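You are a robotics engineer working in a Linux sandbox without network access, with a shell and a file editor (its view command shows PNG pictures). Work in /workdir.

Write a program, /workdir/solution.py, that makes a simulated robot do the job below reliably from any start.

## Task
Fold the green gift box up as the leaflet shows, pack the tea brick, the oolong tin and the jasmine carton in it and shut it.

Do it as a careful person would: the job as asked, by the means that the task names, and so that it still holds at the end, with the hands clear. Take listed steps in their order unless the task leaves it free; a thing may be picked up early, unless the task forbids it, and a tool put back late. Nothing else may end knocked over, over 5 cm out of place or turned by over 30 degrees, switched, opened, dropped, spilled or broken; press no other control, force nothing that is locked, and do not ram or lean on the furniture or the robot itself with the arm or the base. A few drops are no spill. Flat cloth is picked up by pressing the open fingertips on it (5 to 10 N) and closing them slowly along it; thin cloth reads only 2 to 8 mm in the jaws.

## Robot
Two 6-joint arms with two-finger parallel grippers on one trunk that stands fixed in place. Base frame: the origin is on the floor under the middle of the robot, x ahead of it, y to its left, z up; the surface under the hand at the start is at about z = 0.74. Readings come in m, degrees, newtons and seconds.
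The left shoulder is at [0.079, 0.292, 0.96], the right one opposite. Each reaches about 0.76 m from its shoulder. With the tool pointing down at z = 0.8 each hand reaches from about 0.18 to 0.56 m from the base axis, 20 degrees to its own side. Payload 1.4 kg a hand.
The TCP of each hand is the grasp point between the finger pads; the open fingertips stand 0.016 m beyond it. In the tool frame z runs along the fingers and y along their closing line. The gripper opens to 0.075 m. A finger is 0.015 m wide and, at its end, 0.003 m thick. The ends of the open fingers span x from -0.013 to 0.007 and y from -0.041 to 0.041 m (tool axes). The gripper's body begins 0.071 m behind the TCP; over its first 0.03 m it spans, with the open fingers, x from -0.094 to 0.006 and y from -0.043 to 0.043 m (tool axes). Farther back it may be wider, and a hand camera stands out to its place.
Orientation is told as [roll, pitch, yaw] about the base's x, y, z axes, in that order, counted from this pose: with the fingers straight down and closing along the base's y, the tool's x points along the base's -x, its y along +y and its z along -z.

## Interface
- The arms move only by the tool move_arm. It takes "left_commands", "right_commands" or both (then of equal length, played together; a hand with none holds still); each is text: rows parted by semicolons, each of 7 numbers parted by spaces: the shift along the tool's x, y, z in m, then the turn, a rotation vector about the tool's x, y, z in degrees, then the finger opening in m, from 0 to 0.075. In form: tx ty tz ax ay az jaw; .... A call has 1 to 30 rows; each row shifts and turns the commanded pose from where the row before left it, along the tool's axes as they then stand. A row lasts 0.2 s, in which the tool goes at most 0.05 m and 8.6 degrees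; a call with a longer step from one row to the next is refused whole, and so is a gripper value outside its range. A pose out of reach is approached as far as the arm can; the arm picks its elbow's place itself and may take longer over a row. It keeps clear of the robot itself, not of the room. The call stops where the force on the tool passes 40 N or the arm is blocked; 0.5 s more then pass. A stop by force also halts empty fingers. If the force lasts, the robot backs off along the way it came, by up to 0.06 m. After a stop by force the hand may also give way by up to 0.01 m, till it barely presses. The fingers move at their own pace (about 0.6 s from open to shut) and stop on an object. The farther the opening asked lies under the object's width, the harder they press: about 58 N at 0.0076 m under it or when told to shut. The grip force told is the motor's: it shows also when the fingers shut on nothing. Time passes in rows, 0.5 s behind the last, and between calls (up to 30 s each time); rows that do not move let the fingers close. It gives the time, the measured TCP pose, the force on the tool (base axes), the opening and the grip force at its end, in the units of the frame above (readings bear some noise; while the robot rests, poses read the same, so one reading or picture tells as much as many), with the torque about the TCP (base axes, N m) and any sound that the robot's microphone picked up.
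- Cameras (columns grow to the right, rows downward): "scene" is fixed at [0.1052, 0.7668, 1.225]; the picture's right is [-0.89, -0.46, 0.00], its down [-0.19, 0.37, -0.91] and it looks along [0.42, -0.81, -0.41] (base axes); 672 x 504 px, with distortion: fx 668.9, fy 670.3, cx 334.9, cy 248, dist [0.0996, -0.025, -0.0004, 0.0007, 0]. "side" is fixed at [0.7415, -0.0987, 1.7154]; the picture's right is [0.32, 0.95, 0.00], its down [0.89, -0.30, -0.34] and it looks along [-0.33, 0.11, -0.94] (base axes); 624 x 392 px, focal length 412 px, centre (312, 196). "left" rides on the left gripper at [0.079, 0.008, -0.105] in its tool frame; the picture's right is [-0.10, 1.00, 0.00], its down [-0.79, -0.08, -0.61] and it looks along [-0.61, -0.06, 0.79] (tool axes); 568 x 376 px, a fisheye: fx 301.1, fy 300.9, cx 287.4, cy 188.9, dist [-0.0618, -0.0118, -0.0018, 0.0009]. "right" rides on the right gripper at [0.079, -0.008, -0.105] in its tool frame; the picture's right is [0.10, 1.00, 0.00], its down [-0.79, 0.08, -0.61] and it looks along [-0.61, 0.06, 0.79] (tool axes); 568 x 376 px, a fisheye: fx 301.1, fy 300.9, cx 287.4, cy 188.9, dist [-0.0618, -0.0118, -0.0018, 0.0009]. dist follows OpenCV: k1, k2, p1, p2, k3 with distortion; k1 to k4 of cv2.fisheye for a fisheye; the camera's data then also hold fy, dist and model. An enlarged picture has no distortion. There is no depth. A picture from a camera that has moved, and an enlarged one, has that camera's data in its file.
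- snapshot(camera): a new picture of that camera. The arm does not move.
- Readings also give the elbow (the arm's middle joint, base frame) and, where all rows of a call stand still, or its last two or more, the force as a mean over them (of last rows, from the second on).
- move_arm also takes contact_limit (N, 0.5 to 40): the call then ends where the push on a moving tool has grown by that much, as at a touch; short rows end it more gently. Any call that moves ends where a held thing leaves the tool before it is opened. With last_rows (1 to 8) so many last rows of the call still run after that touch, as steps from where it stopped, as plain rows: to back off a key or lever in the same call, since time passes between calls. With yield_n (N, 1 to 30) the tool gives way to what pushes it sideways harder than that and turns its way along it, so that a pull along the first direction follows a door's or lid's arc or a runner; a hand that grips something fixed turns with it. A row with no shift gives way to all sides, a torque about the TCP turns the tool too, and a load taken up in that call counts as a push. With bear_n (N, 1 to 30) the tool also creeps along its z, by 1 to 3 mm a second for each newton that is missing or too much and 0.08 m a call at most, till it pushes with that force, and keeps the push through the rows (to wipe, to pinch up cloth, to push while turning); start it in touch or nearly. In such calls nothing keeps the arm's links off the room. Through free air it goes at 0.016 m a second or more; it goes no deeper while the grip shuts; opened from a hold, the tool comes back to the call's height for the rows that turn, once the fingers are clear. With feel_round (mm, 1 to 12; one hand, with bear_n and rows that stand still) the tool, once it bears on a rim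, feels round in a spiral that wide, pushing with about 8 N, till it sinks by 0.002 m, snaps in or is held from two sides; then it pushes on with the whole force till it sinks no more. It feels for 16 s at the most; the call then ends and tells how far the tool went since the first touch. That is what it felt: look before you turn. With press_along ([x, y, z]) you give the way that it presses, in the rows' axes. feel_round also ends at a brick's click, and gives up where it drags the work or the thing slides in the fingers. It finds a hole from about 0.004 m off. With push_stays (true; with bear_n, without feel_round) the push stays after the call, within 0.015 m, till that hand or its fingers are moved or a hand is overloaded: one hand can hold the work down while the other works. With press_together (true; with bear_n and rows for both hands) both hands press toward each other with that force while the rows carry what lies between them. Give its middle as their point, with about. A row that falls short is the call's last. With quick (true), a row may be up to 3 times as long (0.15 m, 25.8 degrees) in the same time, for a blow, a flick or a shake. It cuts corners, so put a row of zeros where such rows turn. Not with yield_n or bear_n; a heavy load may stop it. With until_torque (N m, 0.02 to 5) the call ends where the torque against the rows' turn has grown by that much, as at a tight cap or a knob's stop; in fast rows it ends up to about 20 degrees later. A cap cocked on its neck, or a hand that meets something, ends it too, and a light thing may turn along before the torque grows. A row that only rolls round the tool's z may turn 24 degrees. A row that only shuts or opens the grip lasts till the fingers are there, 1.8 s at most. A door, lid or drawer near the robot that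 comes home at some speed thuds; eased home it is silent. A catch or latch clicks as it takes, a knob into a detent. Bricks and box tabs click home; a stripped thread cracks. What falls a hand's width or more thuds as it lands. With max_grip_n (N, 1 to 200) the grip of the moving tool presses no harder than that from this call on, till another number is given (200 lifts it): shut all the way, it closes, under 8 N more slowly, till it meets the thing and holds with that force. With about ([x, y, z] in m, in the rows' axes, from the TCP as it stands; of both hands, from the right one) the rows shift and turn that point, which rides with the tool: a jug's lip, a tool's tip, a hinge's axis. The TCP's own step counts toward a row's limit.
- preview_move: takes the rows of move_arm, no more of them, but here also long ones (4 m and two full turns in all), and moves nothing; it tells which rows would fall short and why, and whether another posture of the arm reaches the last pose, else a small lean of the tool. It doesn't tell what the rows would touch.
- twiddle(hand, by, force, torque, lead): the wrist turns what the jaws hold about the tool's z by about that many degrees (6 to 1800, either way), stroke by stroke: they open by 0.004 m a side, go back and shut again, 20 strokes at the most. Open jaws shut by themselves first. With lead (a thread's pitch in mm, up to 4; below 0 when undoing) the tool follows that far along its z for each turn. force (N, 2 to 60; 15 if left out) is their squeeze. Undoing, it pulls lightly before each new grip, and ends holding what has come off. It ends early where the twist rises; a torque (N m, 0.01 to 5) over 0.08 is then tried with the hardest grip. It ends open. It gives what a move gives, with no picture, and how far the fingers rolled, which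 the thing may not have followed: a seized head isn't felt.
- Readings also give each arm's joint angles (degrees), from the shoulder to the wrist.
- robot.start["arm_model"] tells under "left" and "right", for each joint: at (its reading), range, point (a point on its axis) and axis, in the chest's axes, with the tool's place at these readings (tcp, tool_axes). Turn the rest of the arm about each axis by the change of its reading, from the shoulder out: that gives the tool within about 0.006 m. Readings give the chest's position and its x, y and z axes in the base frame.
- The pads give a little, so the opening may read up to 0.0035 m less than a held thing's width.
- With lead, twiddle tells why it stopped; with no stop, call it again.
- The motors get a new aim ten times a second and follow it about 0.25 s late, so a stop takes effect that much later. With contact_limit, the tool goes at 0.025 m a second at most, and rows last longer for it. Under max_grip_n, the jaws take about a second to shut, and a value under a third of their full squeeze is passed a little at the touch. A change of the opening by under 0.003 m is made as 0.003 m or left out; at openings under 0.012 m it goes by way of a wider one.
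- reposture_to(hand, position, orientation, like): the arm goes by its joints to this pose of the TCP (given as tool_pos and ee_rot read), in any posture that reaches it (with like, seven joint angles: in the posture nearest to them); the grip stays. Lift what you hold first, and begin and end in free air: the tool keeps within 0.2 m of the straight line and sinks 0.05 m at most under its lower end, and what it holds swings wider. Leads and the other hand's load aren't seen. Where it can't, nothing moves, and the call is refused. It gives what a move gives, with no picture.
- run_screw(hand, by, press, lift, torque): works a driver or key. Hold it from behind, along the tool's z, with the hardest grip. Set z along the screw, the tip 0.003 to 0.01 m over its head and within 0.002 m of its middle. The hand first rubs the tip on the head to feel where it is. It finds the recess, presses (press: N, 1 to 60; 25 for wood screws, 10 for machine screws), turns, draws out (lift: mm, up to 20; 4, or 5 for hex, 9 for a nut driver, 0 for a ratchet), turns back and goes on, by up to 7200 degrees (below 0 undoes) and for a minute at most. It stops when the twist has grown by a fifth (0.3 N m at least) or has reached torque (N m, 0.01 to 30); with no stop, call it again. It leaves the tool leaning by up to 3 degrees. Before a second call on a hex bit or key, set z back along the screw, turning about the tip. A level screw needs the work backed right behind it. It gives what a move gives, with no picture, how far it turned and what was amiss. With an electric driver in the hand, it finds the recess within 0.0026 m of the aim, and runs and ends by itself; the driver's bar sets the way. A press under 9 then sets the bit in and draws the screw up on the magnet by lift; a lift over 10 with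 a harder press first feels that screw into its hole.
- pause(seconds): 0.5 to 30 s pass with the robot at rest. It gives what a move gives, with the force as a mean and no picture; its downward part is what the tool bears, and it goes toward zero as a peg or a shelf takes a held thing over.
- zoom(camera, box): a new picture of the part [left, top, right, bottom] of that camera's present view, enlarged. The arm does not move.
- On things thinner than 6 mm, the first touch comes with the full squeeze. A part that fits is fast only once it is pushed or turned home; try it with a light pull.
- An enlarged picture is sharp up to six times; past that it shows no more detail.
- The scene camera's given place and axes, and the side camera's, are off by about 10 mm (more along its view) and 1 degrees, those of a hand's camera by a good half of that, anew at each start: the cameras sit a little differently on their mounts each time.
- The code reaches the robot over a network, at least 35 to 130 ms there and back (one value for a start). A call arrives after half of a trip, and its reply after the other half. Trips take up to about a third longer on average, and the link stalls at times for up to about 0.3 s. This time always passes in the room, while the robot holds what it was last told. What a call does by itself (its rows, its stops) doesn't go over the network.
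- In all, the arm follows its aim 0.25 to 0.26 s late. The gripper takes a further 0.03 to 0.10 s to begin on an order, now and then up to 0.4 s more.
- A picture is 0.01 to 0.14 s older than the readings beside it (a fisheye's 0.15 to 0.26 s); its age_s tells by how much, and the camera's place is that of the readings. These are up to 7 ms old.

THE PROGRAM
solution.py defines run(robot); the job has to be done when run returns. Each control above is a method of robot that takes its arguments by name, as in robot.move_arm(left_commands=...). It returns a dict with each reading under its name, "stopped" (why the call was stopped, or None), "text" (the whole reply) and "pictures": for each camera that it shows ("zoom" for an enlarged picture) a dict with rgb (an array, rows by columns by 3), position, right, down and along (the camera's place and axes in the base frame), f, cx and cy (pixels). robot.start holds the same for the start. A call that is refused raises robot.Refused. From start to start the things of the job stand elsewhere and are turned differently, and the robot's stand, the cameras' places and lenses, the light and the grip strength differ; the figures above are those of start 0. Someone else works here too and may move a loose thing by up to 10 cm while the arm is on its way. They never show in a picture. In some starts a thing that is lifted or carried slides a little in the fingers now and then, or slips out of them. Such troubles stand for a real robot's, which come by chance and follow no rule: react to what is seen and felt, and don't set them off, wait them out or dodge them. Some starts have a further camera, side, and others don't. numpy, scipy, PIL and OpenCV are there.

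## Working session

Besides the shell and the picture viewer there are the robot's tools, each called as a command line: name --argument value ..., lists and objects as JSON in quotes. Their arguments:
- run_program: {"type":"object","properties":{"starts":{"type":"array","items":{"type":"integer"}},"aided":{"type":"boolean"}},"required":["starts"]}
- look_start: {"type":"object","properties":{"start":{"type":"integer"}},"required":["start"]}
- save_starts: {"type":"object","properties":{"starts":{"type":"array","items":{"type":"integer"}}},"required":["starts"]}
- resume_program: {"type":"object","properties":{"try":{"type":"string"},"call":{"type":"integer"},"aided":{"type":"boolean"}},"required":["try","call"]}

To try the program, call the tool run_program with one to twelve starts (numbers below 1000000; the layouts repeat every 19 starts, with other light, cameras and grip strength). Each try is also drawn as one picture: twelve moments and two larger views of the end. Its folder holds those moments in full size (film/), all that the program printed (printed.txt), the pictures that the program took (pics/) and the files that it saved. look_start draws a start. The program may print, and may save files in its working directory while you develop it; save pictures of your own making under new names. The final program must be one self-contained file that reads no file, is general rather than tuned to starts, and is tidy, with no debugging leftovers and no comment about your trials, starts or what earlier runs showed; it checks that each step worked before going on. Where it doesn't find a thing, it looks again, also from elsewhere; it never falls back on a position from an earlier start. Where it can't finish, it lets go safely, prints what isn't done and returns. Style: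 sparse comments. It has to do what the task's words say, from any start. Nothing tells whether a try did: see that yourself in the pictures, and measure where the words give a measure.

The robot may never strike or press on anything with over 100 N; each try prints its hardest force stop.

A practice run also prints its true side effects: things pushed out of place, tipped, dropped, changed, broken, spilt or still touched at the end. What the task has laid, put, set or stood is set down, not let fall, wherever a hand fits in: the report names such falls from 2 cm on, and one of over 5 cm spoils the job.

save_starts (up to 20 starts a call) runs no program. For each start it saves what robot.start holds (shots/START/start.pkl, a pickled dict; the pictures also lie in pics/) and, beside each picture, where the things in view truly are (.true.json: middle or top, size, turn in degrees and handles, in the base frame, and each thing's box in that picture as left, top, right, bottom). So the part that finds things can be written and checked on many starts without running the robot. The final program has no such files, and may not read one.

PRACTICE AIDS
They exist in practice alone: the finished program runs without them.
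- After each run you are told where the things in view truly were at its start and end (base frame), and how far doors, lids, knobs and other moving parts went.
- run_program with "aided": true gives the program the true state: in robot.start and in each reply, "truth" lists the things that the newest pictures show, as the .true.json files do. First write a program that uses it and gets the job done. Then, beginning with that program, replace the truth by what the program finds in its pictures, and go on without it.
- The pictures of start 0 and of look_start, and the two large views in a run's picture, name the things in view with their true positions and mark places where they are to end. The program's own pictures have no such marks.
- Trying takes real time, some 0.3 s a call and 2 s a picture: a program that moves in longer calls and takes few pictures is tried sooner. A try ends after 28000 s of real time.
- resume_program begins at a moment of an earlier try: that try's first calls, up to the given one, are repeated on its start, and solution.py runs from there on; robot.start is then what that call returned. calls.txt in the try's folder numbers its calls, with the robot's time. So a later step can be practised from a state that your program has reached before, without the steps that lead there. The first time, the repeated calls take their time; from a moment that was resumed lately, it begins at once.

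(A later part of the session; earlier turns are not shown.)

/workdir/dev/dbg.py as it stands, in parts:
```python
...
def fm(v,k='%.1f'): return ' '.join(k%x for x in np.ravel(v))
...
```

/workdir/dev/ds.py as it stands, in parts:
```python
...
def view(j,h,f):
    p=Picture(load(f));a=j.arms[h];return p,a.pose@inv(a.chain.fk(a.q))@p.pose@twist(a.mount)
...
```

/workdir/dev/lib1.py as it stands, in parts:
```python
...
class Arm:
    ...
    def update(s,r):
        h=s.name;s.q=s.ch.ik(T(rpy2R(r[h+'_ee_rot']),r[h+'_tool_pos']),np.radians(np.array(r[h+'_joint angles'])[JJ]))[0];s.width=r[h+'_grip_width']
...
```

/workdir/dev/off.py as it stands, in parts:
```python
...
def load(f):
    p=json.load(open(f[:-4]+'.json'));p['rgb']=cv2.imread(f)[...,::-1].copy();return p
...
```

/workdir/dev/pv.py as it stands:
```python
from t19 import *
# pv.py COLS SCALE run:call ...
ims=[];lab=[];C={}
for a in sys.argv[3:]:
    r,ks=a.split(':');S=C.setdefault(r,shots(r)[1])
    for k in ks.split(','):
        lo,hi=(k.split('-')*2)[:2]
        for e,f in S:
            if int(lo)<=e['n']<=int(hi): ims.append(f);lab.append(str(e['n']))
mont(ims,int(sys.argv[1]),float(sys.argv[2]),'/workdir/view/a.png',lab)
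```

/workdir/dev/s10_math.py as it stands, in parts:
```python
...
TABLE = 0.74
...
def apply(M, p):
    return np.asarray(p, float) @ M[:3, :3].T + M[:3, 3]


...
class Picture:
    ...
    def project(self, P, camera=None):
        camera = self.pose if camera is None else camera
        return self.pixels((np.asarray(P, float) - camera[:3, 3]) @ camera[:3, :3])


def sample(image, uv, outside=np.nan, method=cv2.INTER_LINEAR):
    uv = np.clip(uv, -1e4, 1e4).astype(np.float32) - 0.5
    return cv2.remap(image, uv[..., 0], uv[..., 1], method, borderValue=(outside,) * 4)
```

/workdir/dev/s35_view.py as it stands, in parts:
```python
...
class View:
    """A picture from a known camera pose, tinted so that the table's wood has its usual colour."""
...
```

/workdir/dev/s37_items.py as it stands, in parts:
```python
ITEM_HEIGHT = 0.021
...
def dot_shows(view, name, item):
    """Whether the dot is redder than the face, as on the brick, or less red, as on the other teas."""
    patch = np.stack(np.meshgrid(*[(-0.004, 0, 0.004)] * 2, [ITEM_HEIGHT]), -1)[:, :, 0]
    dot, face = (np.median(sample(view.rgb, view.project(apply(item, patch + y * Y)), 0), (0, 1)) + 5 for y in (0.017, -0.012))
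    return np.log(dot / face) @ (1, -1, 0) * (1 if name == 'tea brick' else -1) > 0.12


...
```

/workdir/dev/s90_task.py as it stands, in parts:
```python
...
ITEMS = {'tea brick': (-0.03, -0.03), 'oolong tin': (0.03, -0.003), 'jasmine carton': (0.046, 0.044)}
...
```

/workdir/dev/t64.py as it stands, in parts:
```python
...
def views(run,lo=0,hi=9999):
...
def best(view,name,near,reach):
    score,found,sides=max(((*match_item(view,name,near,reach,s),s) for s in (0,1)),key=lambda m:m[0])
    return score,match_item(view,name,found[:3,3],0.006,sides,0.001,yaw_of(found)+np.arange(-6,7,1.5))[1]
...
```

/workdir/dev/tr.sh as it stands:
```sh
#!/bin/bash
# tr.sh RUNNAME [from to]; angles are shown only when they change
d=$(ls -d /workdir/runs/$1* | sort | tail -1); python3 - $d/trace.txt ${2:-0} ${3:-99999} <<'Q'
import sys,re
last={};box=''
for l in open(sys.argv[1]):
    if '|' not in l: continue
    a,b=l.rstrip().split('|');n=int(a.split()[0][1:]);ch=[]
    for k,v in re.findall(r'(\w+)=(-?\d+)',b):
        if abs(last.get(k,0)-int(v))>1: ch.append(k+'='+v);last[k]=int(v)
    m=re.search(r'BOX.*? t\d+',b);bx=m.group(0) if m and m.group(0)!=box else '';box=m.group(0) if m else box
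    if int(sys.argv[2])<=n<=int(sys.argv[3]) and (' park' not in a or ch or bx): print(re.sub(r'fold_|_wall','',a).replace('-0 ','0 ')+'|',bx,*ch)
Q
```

```bash
cd /workdir/dev; ./tr.sh 083_start74 386 460; echo; ./tr.sh 083_start70 381 440; python3 pv.py 3 0.75 083_start65:29,30,31,32,33,34,63,81,127; cat s37_items.py; sed -n 1,75p s80_pack.py
```

```text
#387 roll:1377 l -45 -74 88 f 0 0 0 g35 | BOX -1 1 -0 y-1 t0
#388 roll:1378 l -44 -59 35 f 1 1 -4 g35 | 
#389 roll:1379 l -47 -60 29 f 1 1 -3 g35 | 
#390 roll:1380 l -46 -60 30 f 1 1 -3 g2 | BOX -1 1 1 y-1 t0
#391 roll:1384 l -49 -56 29 f 0 0 -7 g2 | BOX -2 -1 -0 y-1 t0 front=91
#392 roll:1387 r 160 102 98 f 1 0 1 g0 | 
#393 roll:1388 r 112 102 96 f 1 0 1 g0 | 
#394 roll:1389 r 112 50 109 f 1 -1 1 g0 | BOX -2 -1 1 y-1 t0 back=92 Rwin=7
#395 roll:1390 r 160 104 101 f 0 1 0 g0 | BOX -2 -1 -0 y-1 t0
#396 roll:1392 r 242 -20 48 f 3 -1 3 g0 | 
#397 roll:1393 r 232 -20 6 f 1 -1 1 g0 | 
#398 roll:1394 r 233 -21 6 f 1 0 1 g0 | 
#399 roll:1395 l -46 -44 57 f 0 0 -1 g2 | BOX 0 2 15 y-1 t15 back=87 front=88
#400 roll:1396 r 204 -21 2 f 1 0 1 g0 | 
#401 roll:1397 l -51 -57 28 f 0 0 -13 g2 | BOX -4 1 1 y-0 t0 front=91 Rinn=2 Rout=5 Rtop=3
#402 roll:1399 r 76 -20 82 f -2 -1 -1 g0 |  Rbe=90 Rfe=90 Rinn=11 Rout=90 Rtop=33
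#403 roll:1402 r 88 -18 77 f 1 0 0 g52 |  Rtop=41
#404 roll:1404 r 80 -18 63 f 2 0 -1 g52 |  Rtop=64
#405 roll:1415 r 78 -19 50 f 1 -1 -1 g36 |  Rtop=95
#406 roll:1415 r 79 -19 45 f 0 0 -3 g40 |  Rinn=15 Rtop=99
#407 roll:1415 r 78 -20 36 f 1 0 -2 g43 |  Rinn=27
#408 roll:1415 r 78 -21 27 f 2 0 -2 g43 |  Rinn=39
#409 roll:1415 r 81 -22 21 f 2 -1 0 g39 |  Rinn=50
#410 roll:1415 r 84 -21 19 f 2 -1 0 g32 |  Rinn=57
#411 roll:1415 r 84 -21 19 f 3 -1 0 g24 |  Rinn=63
#412 roll:1415 r 87 -21 21 f 3 0 -1 g18 |  Rinn=87 Rtop=81
#413 roll:1415 r 91 -21 20 f 3 0 1 g11 |  Rinn=108 Rtop=70
#414 roll:1417 r 88 -22 21 f 0 0 1 g8 |  Rinn=111
#415 roll:1422 r 89 -22 20 f -1 2 -9 g8 | 
#416 roll:1423 r 89 -21 21 f -1 2 -9 g10 |  Rinn=109
#417 roll:1422 r 89 -21 20 f -1 2 -9 g9 | 
#418 roll:1423 r 89 -21 20 f -1 2 -9 g10 | 
#419 roll:1422 r 90 -21 20 f -1 2 -9 g8 | 
#420 roll:1423 r 89 -21 20 f -1 2 -9 g10 | 
#421 roll:1422 r 90 -21 20 f -1 2 -9 g9 | 
#422 roll:1423 r 89 -21 20 f -1 2 -9 g10 | 
#423 roll:1422 r 90 -21 20 f -1 2 -9 g9 | 
#424 roll:1423 r 89 -21 20 f -1 2 -9 g10 | 
#425 roll:1425 r 120 -21 5 f 0 -1 4 g75 | 
#426 roll:1426 r 122 -22 74 f 0 -1 4 g75 l -44 -55 31 f 0 0 0 g2 | 
#427 roll:1427 l -43 -55 111 f 0 0 0 g35 | 
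#435 press:1433 r 87 -12 113 f 0 0 -1 g0 | BOX -1 -2 -0 y-1 t0
#436 press:1434 r 85 -11 68 f 0 0 0 g0 | 
#437 press:1435 r 85 -10 66 f 0 0 1 g0 | 
#438 press:1436 r 86 -14 60 f 0 1 -22 g0 | 
#439 press:1437 r 87 -11 107 f 0 -1 2 g0 | 
#446 press:1433 r 85 -10 111 f 0 0 0 g0 | 
#447 press:1434 r 85 -10 69 f 0 0 0 g0 | 
#448 press:1435 r 86 -11 67 f 0 0 0 g0 | 
#449 press:1436 r 86 -14 60 f 0 1 -22 g0 | 
#450 press:1437 r 87 -11 107 f 0 -1 2 g0 | BOX 0 -2 -0 y-1 t0
#457 press:1433 r 86 -10 111 f 0 0 1 g0 | 
#458 press:1434 r 86 -10 69 f 0 1 -1 g0 | 
#459 press:1435 r 87 -10 67 f 0 0 0 g0 | 
#460 press:1436 r 87 -14 60 f 0 1 -22 g0 | 

#382 roll:1377 l -45 -78 88 f 1 1 -1 g35 | BOX -1 1 -0 y2 t0
#383 roll:1378 l -45 -63 32 f 1 0 -2 g35 | 
#384 roll:1379 l -47 -63 29 f 1 0 -1 g35 | 
#385 roll:1380 l -47 -61 29 f 0 0 -1 g2 | BOX 0 -0 1 y1 t0
#386 roll:1384 l -47 -55 30 f 0 0 -7 g2 | BOX 1 -0 -0 y1 t0 front=90
#387 roll:1387 r 162 108 101 f -2 1 -1 g0 | BOX 1 -0 1 y1 t0
#388 roll:1388 r 112 108 98 f 0 0 0 g0 | BOX 1 -0 -0 y1 t0
#389 roll:1389 r 114 48 115 f -1 0 -1 g0 | BOX 2 -0 2 y1 t1 back=92 Rwin=5
#390 roll:1390 r 161 110 102 f -1 1 -1 g0 | BOX 2 -0 1 y1 t0 back=88
#391 roll:1392 r 243 -22 52 f -1 1 0 g0 | 
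#392 roll:1393 r 234 -19 11 f -3 1 -3 g0 | 
#393 roll:1394 r 233 -21 7 f -3 2 -3 g0 | 
#394 roll:1395 l -46 -45 55 f 0 0 0 g2 | BOX 2 1 13 y1 t13 back=85
#395 roll:1396 r 207 -20 6 f -5 2 -3 g0 | BOX 0 2 13 y1 t13
#396 roll:1397 l -50 -55 29 f 0 0 -14 g2 | BOX -1 1 1 y1 t0 Rinn=2 Rout=5 Rtop=3
#397 roll:1399 r 77 -19 85 f -4 1 -4 g0 | BOX 2 1 1 y1 t0 Rfe=90 Rinn=11 Rout=90 Rtop=31
#398 roll:1402 r 89 -18 81 f -2 1 -4 g52 |  Rtop=37
#399 roll:1404 r 81 -18 67 f -2 1 -6 g52 |  Rtop=60
#400 roll:1415 r 78 -19 55 f -1 1 -6 g37 |  Rtop=86
#401 roll:1415 r 80 -19 49 f -1 1 -6 g40 |  Rinn=20 Rtop=90
#402 roll:1415 r 79 -21 41 f -1 0 -6 g43 |  Rinn=30 Rtop=92
#403 roll:1415 r 80 -21 32 f 0 0 -6 g43 |  Rinn=40 Rtop=94
#404 roll:1415 r 82 -22 26 f 0 1 -5 g39 |  Rinn=48 Rtop=96
#405 roll:1415 r 85 -21 25 f 1 1 -5 g32 | BOX 1 1 1 y1 t0 Rinn=55
#406 roll:1415 r 86 -21 24 f 2 0 -4 g24 |  Rinn=61 Rtop=98
#407 roll:1415 r 87 -22 25 f 3 1 -4 g20 |  Rbe=89 Rinn=70 Rtop=92
#408 roll:1415 r 93 -22 26 f 2 1 -4 g9 |  Rinn=110 Rtop=70
#409 roll:1417 r 90 -21 26 f -1 1 -4 g8 | BOX 1 1 -0 y1 t0
#410 roll:1422 r 90 -22 26 f -3 4 -13 g9 | 
#411 roll:1423 r 90 -23 15 f -1 1 -5 g9 | BOX 0 1 1 y1 t0
#412 roll:1422 r 90 -23 15 f -1 1 -5 g9 | 
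#413 roll:1423 r 90 -22 15 f -1 1 -5 g10 | 
#414 roll:1422 r 90 -22 15 f -1 1 -5 g9 | BOX 0 1 -0 y1 t0
#415 roll:1423 r 90 -20 13 f -1 0 -3 g9 |  Rinn=104 Rtop=76
#416 roll:1422 r 90 -20 13 f -1 0 -3 g9 | 
#417 roll:1423 r 90 -21 13 f -1 1 -3 g10 | BOX 0 1 1 y1 t0
#418 roll:1422 r 90 -21 13 f -1 0 -3 g9 | 
#419 roll:1423 r 90 -22 13 f -1 1 -3 g11 |  Rinn=102
#420 roll:1425 r 122 -23 11 f 0 1 -2 g75 | 
#421 roll:1426 r 123 -23 79 f 0 0 0 g75 l -44 -56 31 f 0 0 0 g2 | BOX 2 -0 1 y1 t0
#422 roll:1427 l -44 -55 108 f -1 0 2 g35 | BOX 2 -0 -0 y1 t0
#430 press:1433 r 86 -11 116 f 0 1 -2 g0 | BOX 0 -1 -0 y2 t0
#431 press:1434 r 85 -11 72 f 0 1 -3 g0 | 
#432 press:1435 r 87 -11 68 f 0 1 -3 g0 | 
#433 press:1436 r 88 -17 59 f 0 1 -22 g0 |  back=88 Rinn=90 Rtop=90
#434 press:1437 r 87 -11 111 f 0 0 0 g0 | 
ITEM_HEIGHT = 0.021
ITEM_FACE = np.array([(0.02, 0.035), (-0.02, 0.035), (-0.02, -0.035), (0.02, -0.035)])
TILES = [np.array([x, y, TABLE]) for x in (0.25, 0.45, 0.65) for y in np.arange(-0.52, 0.5, 0.2)]


def stand_out(rgb, name):
    """A map in which this item is bright and its dot and the table are dark, in light or shade."""
    r, g, b = np.log(rgb + 5).transpose(2, 0, 1)
    if name == 'oolong tin':
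        return np.clip(r - g, 0.2, 1.2)
    if name == 'jasmine carton':
        return np.clip(g - b - np.maximum(r - g - 0.4, 0) - 2 * np.maximum(g - r, 0), 0.2, 1.3)
    return np.minimum(r, b + 0.25) - 2 * np.clip(r - b, 0.3, 0.9) - 2 * np.clip(g - b - 0.45, 0, 0.3) - np.clip(r - g - 0.55, 0, 0.5)


def dot_shows(view, name, item):
    """Whether the dot is redder than the face, as on the brick, or less red, as on the other teas."""
    patch = np.stack(np.meshgrid(*[(-0.004, 0, 0.004)] * 2, [ITEM_HEIGHT]), -1)[:, :, 0]
    dot, face = (np.median(sample(view.rgb, view.project(apply(item, patch + y * Y)), 0), (0, 1)) + 5 for y in (0.017, -0.012))
    return np.log(dot / face) @ (1, -1, 0) * (1 if name == 'tea brick' else -1) > 0.12


def slopes(image):
    smooth = cv2.GaussianBlur(image, (0, 0), 1.)
    return np.dstack([cv2.Sobel(smooth, -1, 1, 0), cv2.Sobel(smooth, -1, 0, 1)]) / 8


def match_item(view, name, middle, reach, sides, cell=0.003, yaws=range(0, 360, 6)):
    """How well the item's outline, colour and dot match the view, up to 1, at their best place within reach of the middle."""
    half = int(0.06 / cell)
    steps = np.arange(-half - int(reach / cell), half + int(reach / cell) + 1) * cell
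    uv = view.project(np.stack(np.meshgrid(steps, steps, [ITEM_HEIGHT]), -1)[:, :, 0] + middle)
    shade, free = stand_out(sample(view.rgb, uv, 0), name), cv2.erode(sample(view.free, uv, 0), None)
    around = cv2.blur(shade * free, (2 * half,) * 2) / (cv2.blur(free, (2 * half,) * 2) + 1e-3)
    edges = slopes(shade)
    seen = np.dstack([edges / np.sqrt((edges ** 2).sum(2, keepdims=True) + 0.002), np.clip((shade - around) / 0.3, -1, 1)]) * free[..., None]
    sight, best = view.camera[:3, 3] - middle, (-1, None)
    foot = sight[:2] * min(ITEM_HEIGHT / sight[2], 0.03 / np.linalg.norm(sight[:2])) * sides
    pixels = lambda P: np.round((P / cell + half) * 16).astype(np.int32)
    for yaw in yaws:
        R, (solid, dot) = rot(Z, yaw)[:2, :2], np.zeros((2, 2 * half + 1, 2 * half + 1), np.float32)
        face = (ITEM_FACE - np.sign(ITEM_FACE) * cell / 2) @ R.T
        cv2.fillConvexPoly(solid, cv2.convexHull(pixels(np.r_[face, face + foot])), 1, shift=4)
        cv2.circle(dot, pixels(R @ (0, 0.017)).tolist(), int((0.009 / cell - 0.3) * 16), 1, -1, shift=4)
        outline = sum(share * edge / np.linalg.norm(edge, axis=2).sum() for share, edge in ((0.55, slopes(solid)), (-0.2, slopes(dot))))
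        template = np.dstack([outline, 0.25 * (solid - dot) / (solid - dot).sum()])
        _, merit, _, (i, j) = cv2.minMaxLoc(cv2.matchTemplate(seen, template, cv2.TM_CCORR))
        if merit > best[0]:
            best = merit, flat_pose(middle[0] + steps[i + half], middle[1] + steps[j + half], yaw, middle[2])
    return best


class Packer(Folder):
    def grip(self, item, pitch, lift=0., jaw=None, press=0.):
        """The fingers on the long sides of an item, the wrist drawn back along it by pitch."""
        R = item[:3, :3] @ attitude((0, np.tan(np.radians(pitch)), -1), -Y)
        return Way(R, apply(item, (0, -0.008, 0.007 + lift)), -press * Z, jaw)

    def hover(self, item, pitch):
        """Above the item, where the hand's camera sees it whole."""
        return self.grip(item @ pose(p=(0, -0.05 * np.tan(np.radians(pitch)), 0)), pitch, 0.075, OPEN)

    def grips(self, name, pitches=(15, 30, 0, -20), skews=(0, 15, -15, 30, -30)):
        """(ease, how the jaws are turned on the item, pitch), the plainest first. Skewed jaws square the item as they shut."""
        item = self.items[name]
        for skew in skews:
            for turn in (skew, skew + 180) if item[0, 1] > 0 else (skew + 180, skew):
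                M = item @ pose(rot(Z, turn))
                for pitch in pitches:
                    yield self.ease(self.hand_for(name), self.grip(M, pitch), self.hover(M, pitch)), turn, pitch

    def way_to(self, spot, name, ease, turn, pitch):
        """The grip with its ease over the whole way to the spot."""
        path = between(self.items[name] @ pose(rot(Z, turn)), spot)
        return min(ease, self.ease(self.hand_for(name), *[self.grip(M, pitch, 0.04) for M in path])), turn, pitch, spot

    def packing_grip(self, name):
        beside = flat_pose(0.365, np.copysign(0.19, self.items[name][1, 3]), -90)
        return first_good((self.way_to(beside, name, *grip) for grip in self.grips(name, [30], [0])), 0.7)[:3]

    def hand_for(self, name):
        return LEFT if self.items[name][1, 3] > 0 else RIGHT

    def inspect(self, name, turn, pitch):
        """Looks for the item from right above where it should be, then from either side; tells whether it is seen."""
        hand = self.hand_for(name)
        for aside in (0, 0.06, -0.06):
            way = self.hover(self.items[name] @ pose(rot(Z, turn)) @ pose(p=(aside, 0, abs(aside) / 3)), pitch)
            with suppress(Hitch):
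                if self.ease(hand, way) > 0.1:
                    self.travel({hand: way})
            if self.spot_item(hand, name):
                return True
        return False

    def approach(self, name, turn, pitch):
        """Hovers over the item until it is seen to lie right there, near where the grip was planned; tells whether it does."""
        planned = self.items[name]
        for _ in range(4):
            thought = self.items[name]
            if not (self.inspect(name, turn, pitch) and close_to(self.items[name], planned, 0.035, 25)):
                break
            if close_to(self.items[name], thought, 0.01, 10):
                return True
        return False

    def find_again(self, name):
        if not self.inspect(name, *first_good(self.grips(name), 0.7)[1:]):
            self.find_items([name])

    def drag(self, name):
        """A fingertip on its top draws an item that lies too near or too far for a grip."""
        hand, pull = self.hand_for(name), np.sign(0.42 - self.items[name][0, 3])

        def way(R, lift, drawn=0., press=0., jaw=0.):
            return Way(R, self.items[name][:3, 3] + (pull * drawn, 0, ITEM_HEIGHT + lift), press * (0.5 * pull * X - Z), jaw)

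        attitudes = [attitude((slope, 0, -1), stalk) for slope in (0, -0.4, 0.5, -0.7, 0.9, 1.3) for stalk in (Y, -Y, -X)[:2 + (slope < 0)]]
        ease, R = first_good(((self.ease(hand, way(R, 0.06, 0.05), way(R, 0), way(R, 0, 0.08)), R) for R in attitudes), 0.7)
        if ease < 0.1:
            raise GiveUp(f'the {name} is out of reach')
        self.travel({hand: way(R, 0.06, 0.05, jaw=OPEN)})
        if self.spot_item(hand, name) and self.ease(hand, way(R, 0)) > 0.05:
            self.go({hand: [way(R, 0.06, 0.05)] * 3 + [way(R, 0.008)]}, step=0.015)
            self.go({hand: [way(R, 0, press=6), way(R, 0, 0.08, 6)]}, step=0.008)
            self.go({hand: [way(R, 0.01, 0.075), way(R, 0.06, 0.09, jaw=OPEN)]}, step=0.015)
```

View /workdir/view/a.png

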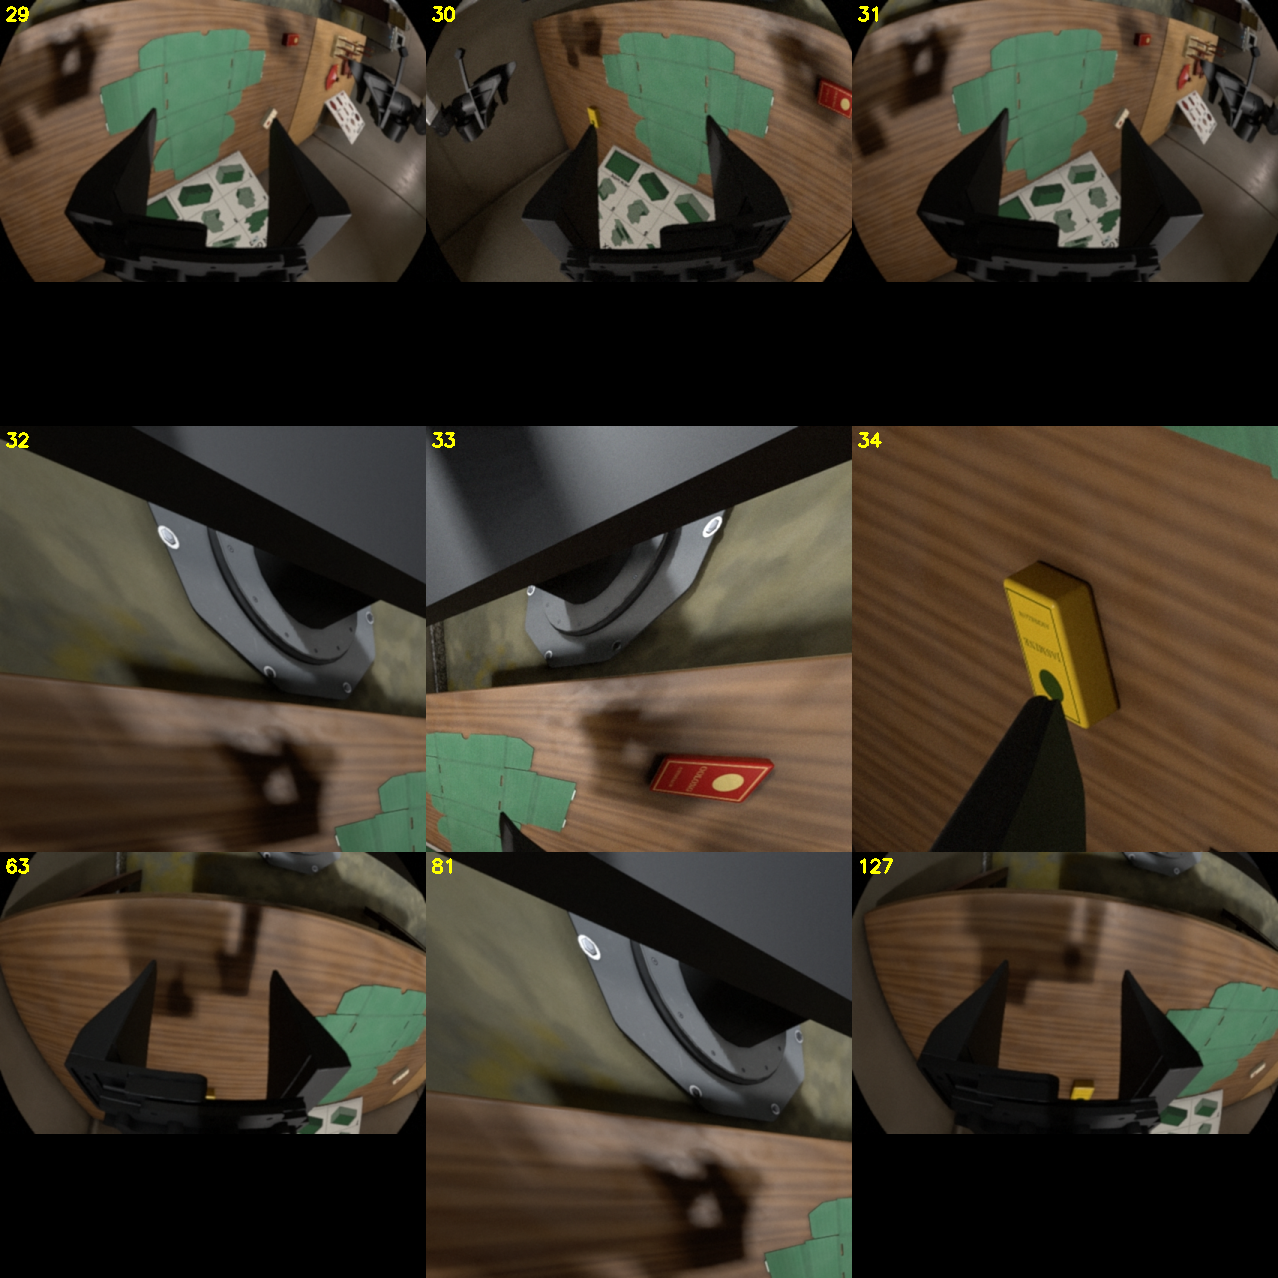

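```bash
cd /workdir/dev; ls -t t*.py | head -5; cat t70.py; cat t69.py | head -60; cat rep.py | head -50
```

```text
t70.py
t69.py
t68.py
t67.py
t66.py
from t64 import *
O=pickle.load(open('close.pkl','rb'))
seen={}
for o in O: seen.setdefault(o[:2],[]).append(o)
TR={}
def one(os):
    run,n,name,p,yaw,pic,cam,mount=os[0];v=View(pic,cam,mount);res=[]
    L=pickle.load(open(glob.glob(f'/workdir/runs/{run}*')[0]+'/log.pkl','rb'))['log'];tr=[e for e in L if e['n']==n][0]['extra']['tr']
    for nm in ITEMS:
        s,M=best(v,nm,p,.12)
        if np.linalg.norm(M[:2,3]-tr[nm]['centre'][:2])>.06: res.append((s,dot_shows(v,nm,M),run,n,nm,M[:2,3].round(2)))
    return res
if __name__=='__main__':
    with mp.Pool(2) as p: R=sum(p.map(one,list(seen.values())[::3],4),[])
    print(len(R));R.sort(key=lambda r:-r[0])
    for r in R[:8]+[r for r in R if r[1]][:12]: print('%.2f'%r[0],*r[1:])
from t64 import *
O=[o for o in pickle.load(open('close.pkl','rb'))];G=match_item.__globals__;old=G['stand_out']
def mk(k,lo=-.9,hi=-.3):
    def f(rgb,name):
        r,g,b=np.log(rgb+5).transpose(2,0,1)
        return old(rgb,name)+k*np.clip(b-r,lo,hi)
    f.__name__='k%.1f'%k;return f
def pale(rgb,name):
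    r,g,b=np.log(rgb+5).transpose(2,0,1)
    return 0.5*np.minimum(r,b+.25)+np.clip(b-r,-1.2,-.2)-2*np.maximum(g-r,0)
MAPS=[old,mk(1),mk(2),pale]
def one(o):
    run,n,name,p,yaw,pic,cam,mount=o;v=View(pic,cam,mount);res=[]
    for f in MAPS:
        G['stand_out']=f;s,M=best(v,name,p,.03);res.append((s,np.linalg.norm(M[:2,3]-p[:2]),dot_shows(v,name,M)))
    return res
if __name__=='__main__':
    O=[o for o in O if o[2]=='tea brick']
    with mp.Pool(2) as p: R=np.array(p.map(one,O,8))
    for i,f in enumerate(MAPS): print('  ',f.__name__,np.percentile(R[:,i,0],[0,2,5,15,50]).round(2),'dot',R[:,i,2].mean().round(2))
    for o,r in zip(O,R):
        if r[:,0].min()<.7 or r[:,2].min()<1: print(o[:2],fm(r[:,0],'%.2f'),'|',fm(r[:,1]*1e3,'%.0f'),'|',fm(r[:,2],'%d'))
# replay of logged looks
from t19 import *
import multiprocessing as mp,time,copy
cv2.setNumThreads(1)
def looks(run):
    L,S=shots(run);F={e['n']:f for e,f in S};E={e['n']:e for e in L['log']};out=[];fix=None
    for e in L['log']:
        if 'looked' not in e: continue
        n=e['n'];first=n-3
        # go back to the first pass of this look
        while True:
            m=first-1
            while m in E and E[m]['control'] in('move_arm','pause') and 'looked' not in E[m] and m>first-6: m-=1
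            if m in E and E[m]['control']=='zoom' and 'looked' not in E[m] and E[m-3]['control']=='snapshot' and E[m-2]['control']=='snapshot' and E[m]['extra']['angles']==E[n]['extra']['angles'] and E[m]['extra']['hoped']==E[n]['extra']['hoped'] and np.allclose(E[m]['box'],E[n]['box']) and out: first=m-3
            else: break
        x=E[first+3]['extra'];tr=x['tr'];b=tr['green gift box'];T=flat_pose(*b['centre'][:2],b['yaw'])
        if fix is None: fix=e['looked']['box'][:3,3]-T[:3,3],wrap(yaw_of(e['looked']['box'])-b['yaw'])
        T=flat_pose(*(T[:2,3]+fix[0][:2]),b['yaw']+fix[1],E[first]['box'][2,3])
        out.append(dict(run=run,n=n,model=L['model'],reply=L['log'][0]['reply'],arms=E[first]['arms'],box=E[first]['box'],x={k:v for k,v in x.items() if k!='tr'},files=[F[first+i] for i in range(4)],T=T,A={TN[k]:t['now'] for k,t in tr.items() if k in TN},got=e['looked']))
    return out
class Done(Exception): pass
def replay(d):
    j=Watcher(type('R',(),dict(start={**d['reply'],'arm_model':d['model'],'chest position':[0,0,.96]})))
    j.box=d['box'];j.__dict__.update(copy.deepcopy(d['x']))
    for h,a in j.arms.items(): a.__dict__.update(d['arms'][h])
    k=[0]
    def call(control,**a):
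        f=d['files'][k[0]%4];k[0]+=1;return dict(pictures={'zoom' if control=='zoom' else a['camera']:load(f)})
    j.call=call;j.park=lambda *a,**k:None;FITS.clear();j.look();j.passes=k[0]//4;j.ag=[f.agreement for f in FITS if f.box is j.box][0];return j
def work(d):
    t=time.process_time()
    try: j=replay(d)
    except GiveUp: return dict(run=d['run'],n=d['n'],e=(99,99,99),ang={},true={},agree=0,k=3,t=0)
    e=apply(inv(d['T']),j.box[:3,3])*1e3
    return dict(run=d['run'],n=d['n'],e=(e[0],e[1],wrap(yaw_of(j.box)-yaw_of(d['T']))),ang=j.angles,true=d['A'],agree=j.ag,k=j.passes,t=time.process_time()-t,loose=j.loose)
def report(O,lim=4,agmin=0):
    nb=0
    for o in O:
        bad={n:(o['ang'][n],o['true'][n]) for n in o['true'] if n in o['loose'] and abs(o['ang'][n]-o['true'][n])>(12 if n[0] in('top','inner') else 8 if n[0] in ('front ear','back ear') else lim)}
        if bad or max(map(abs,o['e'][:2]))>4 or abs(o['e'][2])>2.5 or o['k']>1 or o['agree']<agmin: nb+=1;print(o['run'][1:3]+o['run'][9:],o['n'],fm(o['e'],'%.0f'),'ag%.2f k%d'%(o['agree'],o['k']),*['%s %.0f/%.0f'%(short(n),*v) for n,v in bad.items()],end=' | ')
    print('\nn',len(O),'bad',nb,'time %.1f'%np.mean([o['t'] for o in O]),'agree',np.percentile([o['agree'] for o in O],[0,5,25,50,90]))
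def dataset():
    D=pickle.load(open('rep.pkl','rb')) if os.path.exists('rep.pkl') else {}
    for d in sorted(glob.glob('/workdir/runs/*')):
        r=os.path.basename(d)
        if int(r[:3])>=77 and r not in D and os.path.exists(d+'/log.pkl'):
            try: D[r]=looks(r)
            except Exception as e: print(r,'skip',repr(e));D[r]=[]
    pickle.dump(D,open('rep.pkl','wb'));return [d for r in D.values() for d in r]
def off_(d): return max([abs(d['got']['angles'][n]-v) for n,v in d['A'].items() if n in d['x']['loose'] and n[0] not in('top','inner')])
```

```bash
cd /workdir/dev; cat t64.py; cat t19.py | head -30; grep -l close.pkl t6*.py; nproc; cat t65.py | head -30
```

```text
from rep import *
def views(run,lo=0,hi=9999):
    L,S=shots(run);j=Watcher(Rb(L));last={}
    for e,f in S:
        if not lo-8<=e['n']<=hi: continue
        h=e['args']['camera'];j.sights=e['extra'].get('sights',{})
        for k,a in j.arms.items(): a.__dict__.update(e['arms'][k])
        j.call=lambda c,**a:dict(pictures={'zoom' if c=='zoom' else h:load(f)})
        if e['control']=='snapshot': v=last[h]=j.shoot(h)
        elif h in last: v=j.enlarge(h,last[h],np.array([[.4,0,.74]]))
        else: continue
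        if e['n']>=lo: yield e,v
def colours(view,M):
    face=np.array([(x,y,ITEM_HEIGHT) for x in(-.014,-.005,.005,.014) for y in (-.026,-.018,-.01,-.002,.004)]);dot=np.array([(x,.017+y,ITEM_HEIGHT) for x in (-.004,0,.004) for y in (-.004,0,.004)])
    o=[]
    for P in (face,dot):
        c=np.log(np.median(sample(view.rgb,view.project(apply(M,P))[None],0)[0],0)+5);o+=[c[0]-c[1],c[1]-c[2]]
    return o
def best(view,name,near,reach):
    score,found,sides=max(((*match_item(view,name,near,reach,s),s) for s in (0,1)),key=lambda m:m[0])
    return score,match_item(view,name,found[:3,3],0.006,sides,0.001,yaw_of(found)+np.arange(-6,7,1.5))[1]
def job(run):
    out=[]
    for e,v in views(run,29,100):
        for name in ITEMS:
            t=e['extra']['tr'].get(name)
            if t is None: continue
            p=np.r_[t['centre'][:2],TABLE];uv=v.project(p+[0,0,.02]);d=np.linalg.norm(p-v.camera[:3,3])
            if (uv>40).all() and (uv<(v.picture.w-40,v.picture.h-40)).all() and (e['control']=='zoom' or d<.27):
                s,M=best(v,name,p,.03)
                if s>.62: out.append((run,e['n'],name,s,np.linalg.norm(M[:2,3]-p[:2]),colours(v,M)))
    return out
if __name__=='__main__':
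    ims=[]
    for n,p in ((65,(.756,-.15)),(104,(.188,-.298))):
        for e,v in views('079_start42',n,n):
            s,M=best(v,'tea brick',np.r_[p,TABLE],.03);print(n,s,fm(colours(v,M),'%.2f'));im=np.clip(v.rgb[...,::-1],0,255).astype(np.uint8).copy()
            cv2.polylines(im,[v.project(apply(M,np.c_[ITEM_FACE,[.021]*4])).astype(np.int32)],True,(255,0,0));ims.append(im)
    mont(ims,2,.7,'/workdir/view/a.png')
    runs=[os.path.basename(d) for d in glob.glob('/workdir/runs/07[7-9]*')]
    with mp.Pool(2) as p: O=sum(p.map(job,runs,1),[])
    pickle.dump(O,open('col.pkl','wb'))
    for name in ITEMS:
        C=np.array([o[5] for o in O if o[2]==name]);print(name,len(C),'score',np.percentile([o[3] for o in O if o[2]==name],[0,5,50]));print(np.percentile(np.c_[C,C[:,2]-C[:,0]],[0,3,50,97,100],axis=0).round(2))
from off import *
def rd(name): return glob.glob('/workdir/runs/'+name+'*')[0]
def shots(name):
    "[(log entry, picture data)] for all pictures of a run"
    d=rd(name);L=pickle.load(open(d+'/log.pkl','rb'));E=[e for e in L['log'] if e['control'] in('snapshot','zoom')]
    F=sorted([f for f in glob.glob(d+'/pics/*.png') if not os.path.basename(f).startswith('000')],key=lambda s:int(os.path.basename(s).split('_')[0]))
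    assert len(E)==len(F),(len(E),len(F))
    return L,list(zip(E,F))
class Rb:
    def __init__(s,L): s.start={**L['log'][0]['reply'],'arm_model':L['model'],'chest position':[0,0,.96]}
if __name__=='__main__':
  L,S=shots('071_start0');j=Job(Rb(L));t=L['log'][5]['extra']['tr']['green gift box'];j.calibration.moved(flat_pose(*t['centre'][:2],t['yaw']))
  V={}
  for e,f in S:
    h=e['args']['camera']
    if h in ARMS and e['n']<22:
        a=j.arms[h];a.q=e['arms'][h]['q'];p=Picture(load(f));fin=L['log'][20]['arms'][h]
        cam=inv(j.box)@a.chain.fk(a.q+fin['offset'])@inv(a.chain.fk(a.q))@p.pose@twist(fin['mount']);c,info,n=fit_flat(p,cam);c,info,n=fit_flat(p,c,(8,5,3,3))
        V[e['n']]=h,a.q,p,c,info;d=untwist(inv(cam)@c);print(e['n'],h,n,'d',fm(d[:3]*1e3),fm(np.degrees(d[3:]),'%.2f'),'sd',fm(np.sqrt(np.diag(np.linalg.inv(info)))*1e3))
t68.py
t69.py
2
from t64 import *
O=pickle.load(open('col.pkl','rb'))
for n,p in ((65,(.756,-.15)),(104,(.188,-.298))):
    for e,v in views('079_start42',n,n):
        s,M=best(v,'tea brick',np.r_[p,TABLE],.03);print(n,s,fm(colours(v,M),'%.2f'))
for o in O:
    c=o[5];d=c[2]-c[0]
    if (o[2]=='tea brick' and d<.6) or (o[2]!='tea brick' and d>-.3): print(o[0],o[1],o[2],'%.2f %.0fmm'%(o[3],o[4]*1e3),fm(c,'%.2f'))
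print(len(O))
```

```bash
cd /workdir/dev; cat > t71.py <<'E'
from t64 import *
O=[o for o in pickle.load(open('close.pkl','rb'))]
def feats(view,M):
    def col(pts):
        P=np.array([(x,y,ITEM_HEIGHT) for x,y in pts]);return np.log(np.median(sample(view.rgb,view.project(apply(M,P))[None],0)[0],0)+5)
    face=col([(x,-.012+y) for x in(-.004,0,.004) for y in(-.004,0,.004)]);dot=col([(x,.017+y) for x in(-.004,0,.004) for y in(-.004,0,.004)])
    rim=col([(x,y) for x in (-.0135,.0135) for y in (.008,.017,.026)]+[(0,.002)])
    return [face[0]-face[1],face[1]-face[2],dot[0]-dot[1],(dot-face)@(1,-1,0),(dot-rim)@(1,-1,0),(dot-face)[1]]
def one(o):
    run,n,name,p,yaw,pic,cam,mount=o;v=View(pic,cam,mount);s,M=best(v,name,p,.03);return [s,np.linalg.norm(M[:2,3]-p[:2])]+feats(v,M)
if __name__=='__main__':
    with mp.Pool(2) as p: R=np.array(p.map(one,O,8))
    pickle.dump(R,open('t71.pkl','wb'))
    for name in ITEMS:
        k=np.array([o[2]==name for o in O]);print(name,k.sum());print(np.percentile(R[k],[0,1,3,10,50,90,97,99,100],axis=0).round(2))
    for run,ns,p in (('083_start65',(32,63,81,84,124,127,130,133),(.293,-.306)),('079_start42',(65,),(.756,-.15)),('079_start42',(104,),(.188,-.298))):
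        for n in ns:
            for e,v in views(run,n,n):
                s,M=best(v,'tea brick',np.r_[p,TABLE],.03 if e['control']=='zoom' else .12);print(run,n,'%.2f'%s,fm(feats(v,M),'%.2f'),dot_shows(v,'tea brick',M))
E
timeout 560 python3 t71.py
```

```text
tea brick 151
[[ 0.3   0.   -0.02 -0.01  0.15 -0.13 -0.   -2.94]
 [ 0.51  0.    0.05  0.04  0.29 -0.    0.02 -2.92]
 [ 0.67  0.    0.08  0.13  0.39  0.34  0.3  -2.87]
 [ 0.78  0.01  0.09  0.17  1.16  1.04  1.05 -2.67]
 [ 0.87  0.01  0.12  0.23  1.79  1.67  1.67 -2.16]
 [ 0.9   0.02  0.17  0.29  2.02  1.86  1.88 -1.53]
 [ 0.91  0.03  0.19  0.33  2.07  1.93  1.94 -0.57]
 [ 0.92  0.03  0.28  0.36  2.1   2.    2.    0.19]
 [ 0.93  0.04  0.43  0.44  2.2   2.11  2.13  1.47]]
oolong tin 152
[[ 0.07  0.    0.55  0.25  0.14 -2.14 -1.96 -0.41]
 [ 0.58  0.    1.23  0.26  0.14 -2.09 -1.93  0.51]
 [ 0.74  0.    1.38  0.3   0.14 -1.91 -1.89  1.24]
 [ 0.77  0.01  1.55  0.4   0.15 -1.79 -1.83  1.46]
 [ 0.81  0.01  1.78  0.52  0.19 -1.59 -1.64  1.8 ]
 [ 0.86  0.02  1.98  0.64  0.24 -1.35 -1.4   2.32]
 [ 0.87  0.03  2.1   0.68  0.25 -1.2  -1.2   2.51]
 [ 0.88  0.03  2.29  0.71  0.27 -0.92 -1.12  2.66]
 [ 0.89  0.04  2.35  0.75  0.44 -0.39 -0.07  2.78]]
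jasmine carton 125
[[ 0.66  0.    0.22  0.73 -0.24 -0.66 -0.64 -2.42]
 [ 0.66  0.    0.22  0.73 -0.22 -0.64 -0.59 -2.39]
 [ 0.67  0.    0.22  0.75 -0.21 -0.6  -0.57 -2.26]
 [ 0.69  0.    0.23  0.79 -0.19 -0.54 -0.47 -1.98]
 [ 0.8   0.01  0.32  1.79 -0.05 -0.39 -0.4  -1.07]
 [ 0.85  0.02  0.39  2.    0.03 -0.2  -0.18  0.07]
 [ 0.87  0.03  0.42  2.07  0.07 -0.19 -0.17  0.19]
 [ 0.88  0.04  0.43  2.11  0.08 -0.18 -0.17  0.27]
 [ 0.9   0.04  0.43  2.18  0.12 -0.17 -0.17  0.33]]
083_start65 32 0.63 0.21 0.20 0.36 0.16 0.03 -0.83 True
083_start65 63 0.70 0.34 0.37 0.34 -0.01 0.01 -0.07 False
083_start65 81 0.63 0.21 0.19 0.37 0.16 0.02 -0.82 True
083_start65 84 0.71 0.34 0.36 0.37 0.03 0.03 -0.09 False
083_start65 124 0.71 0.34 0.35 0.35 0.02 0.02 -0.07 False
083_start65 127 0.78 0.25 0.22 0.36 0.11 0.08 -0.69 False
083_start65 130 0.68 0.26 0.29 0.33 0.06 0.03 -0.66 False
083_start65 133 0.71 0.33 0.38 0.36 0.04 0.02 -0.07 False
079_start42 65 0.65 0.04 0.02 0.05 0.01 0.00 -0.20 False
079_start42 104 0.72 0.35 0.43 0.38 0.02 0.02 -0.01 False
```

```bash
cd /workdir/dev; cat > t72.py <<'E'
import glob,re,pickle,os
for d in sorted(glob.glob('/workdir/runs/0[78]*')):
    if not os.path.exists(d+'/trace.txt') or int(os.path.basename(d)[:3])<76: continue
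    L=[l for l in open(d+'/trace.txt') if '|' in l];st={};prev=None
    for i,l in enumerate(L):
        old=dict(st);st.update({k:int(v) for k,v in re.findall(r'(\w+)=(-?\d+)',l)})
        if 'press_wall' in l and re.search(r' f \S+ \S+ -(1[5-9]|2\d)',l):
            S='R' if ' r ' in l else 'L'
            print(os.path.basename(d),l.split('|')[0].split(' ',2)[0],l.split('|')[0].split(' ',2)[2],'before',[old.get(k) for k in (S+'out',S+'top',S+'inn','back','front')],'after',[st.get(k) for k in (S+'out',S+'top',S+'inn','back','front')])
E
python3 t72.py; python3 pv.py 2 1.1 083_start74:433,434; cat pv.py
```

```text
076_start4 #355 r 88 -15 57 f 0 -0 -21 g0  before [90, 77, 102, 85, 90] after [90, 90, 90, 88, 90]
077_start25 #449 r 86 -19 58 f 1 1 -22 g0  before [90, 77, 102, 84, 90] after [90, 89, 91, 88, 90]
078_start34 #445 r 89 -17 57 f 0 0 -21 g0  before [90, 78, 101, 86, 90] after [90, 90, 90, 88, 90]
078_start36 #504 l -88 -16 58 f -0 0 -21 g0  before [90, 79, 100, 88, 89] after [90, 91, 90, 89, 89]
079_start39 #421 r 90 -16 58 f 0 0 -21 g0  before [90, 79, 100, 86, 90] after [90, 92, 89, 88, 90]
079_start43 #521 l -89 -16 58 f -0 0 -21 g0  before [90, 79, 100, 88, 89] after [90, 90, 90, 89, 89]
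080_start41 #516 l -89 -16 57 f -0 0 -21 g0  before [90, 78, 101, 88, 90] after [90, 91, 89, 89, 90]
080_start53 #501 r 88 -15 58 f 0 0 -21 g0  before [90, 76, 103, 85, 90] after [90, 90, 90, 88, 90]
080_start54 #490 r 90 -17 58 f 0 0 -22 g0  before [90, 78, 101, 86, 89] after [90, 91, 90, 88, 89]
080_start63 #460 r 88 -18 57 f 0 0 -21 g0  before [90, 76, 103, 85, 90] after [90, 91, 89, 88, 90]
080_start63 #515 l -88 -19 55 f -0 0 -20 g0  before [90, 78, 101, 88, 90] after [90, 92, 89, 89, 90]
080_start64 #459 r 87 -15 59 f 0 0 -22 g0  before [90, 77, 102, 86, 89] after [90, 90, 90, 88, 89]
083_start70 #433 r 88 -17 59 f 0 1 -22 g0  before [90, 77, 102, 86, 89] after [90, 90, 90, 88, 89]
083_start74 #438 r 86 -14 60 f 0 1 -22 g0  before [90, 69, 109, 86, 90] after [90, 70, 108, 86, 90]
083_start74 #449 r 86 -14 60 f 0 1 -22 g0  before [90, 70, 109, 86, 90] after [90, 70, 108, 86, 90]
083_start74 #460 r 87 -14 60 f 0 1 -22 g0  before [90, 70, 109, 86, 90] after [90, 70, 108, 86, 90]
083_start74 #471 r 86 -15 60 f 0 1 -22 g0  before [90, 70, 108, 86, 90] after [90, 70, 108, 86, 90]
083_start74 #482 r 86 -14 60 f 0 1 -22 g0  before [90, 70, 108, 86, 90] after [90, 70, 108, 86, 90]
083_start81 #476 l -84 -15 59 f -0 1 -22 g0  before [90, 78, 101, 88, 89] after [90, 90, 91, 89, 89]
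from t19 import *
# pv.py COLS SCALE run:call ...
ims=[];lab=[];C={}
for a in sys.argv[3:]:
    r,ks=a.split(':');S=C.setdefault(r,shots(r)[1])
    for k in ks.split(','):
        lo,hi=(k.split('-')*2)[:2]
        for e,f in S:
            if int(lo)<=e['n']<=int(hi): ims.append(f);lab.append(str(e['n']))
mont(ims,int(sys.argv[1]),float(sys.argv[2]),'/workdir/view/a.png',lab)
```

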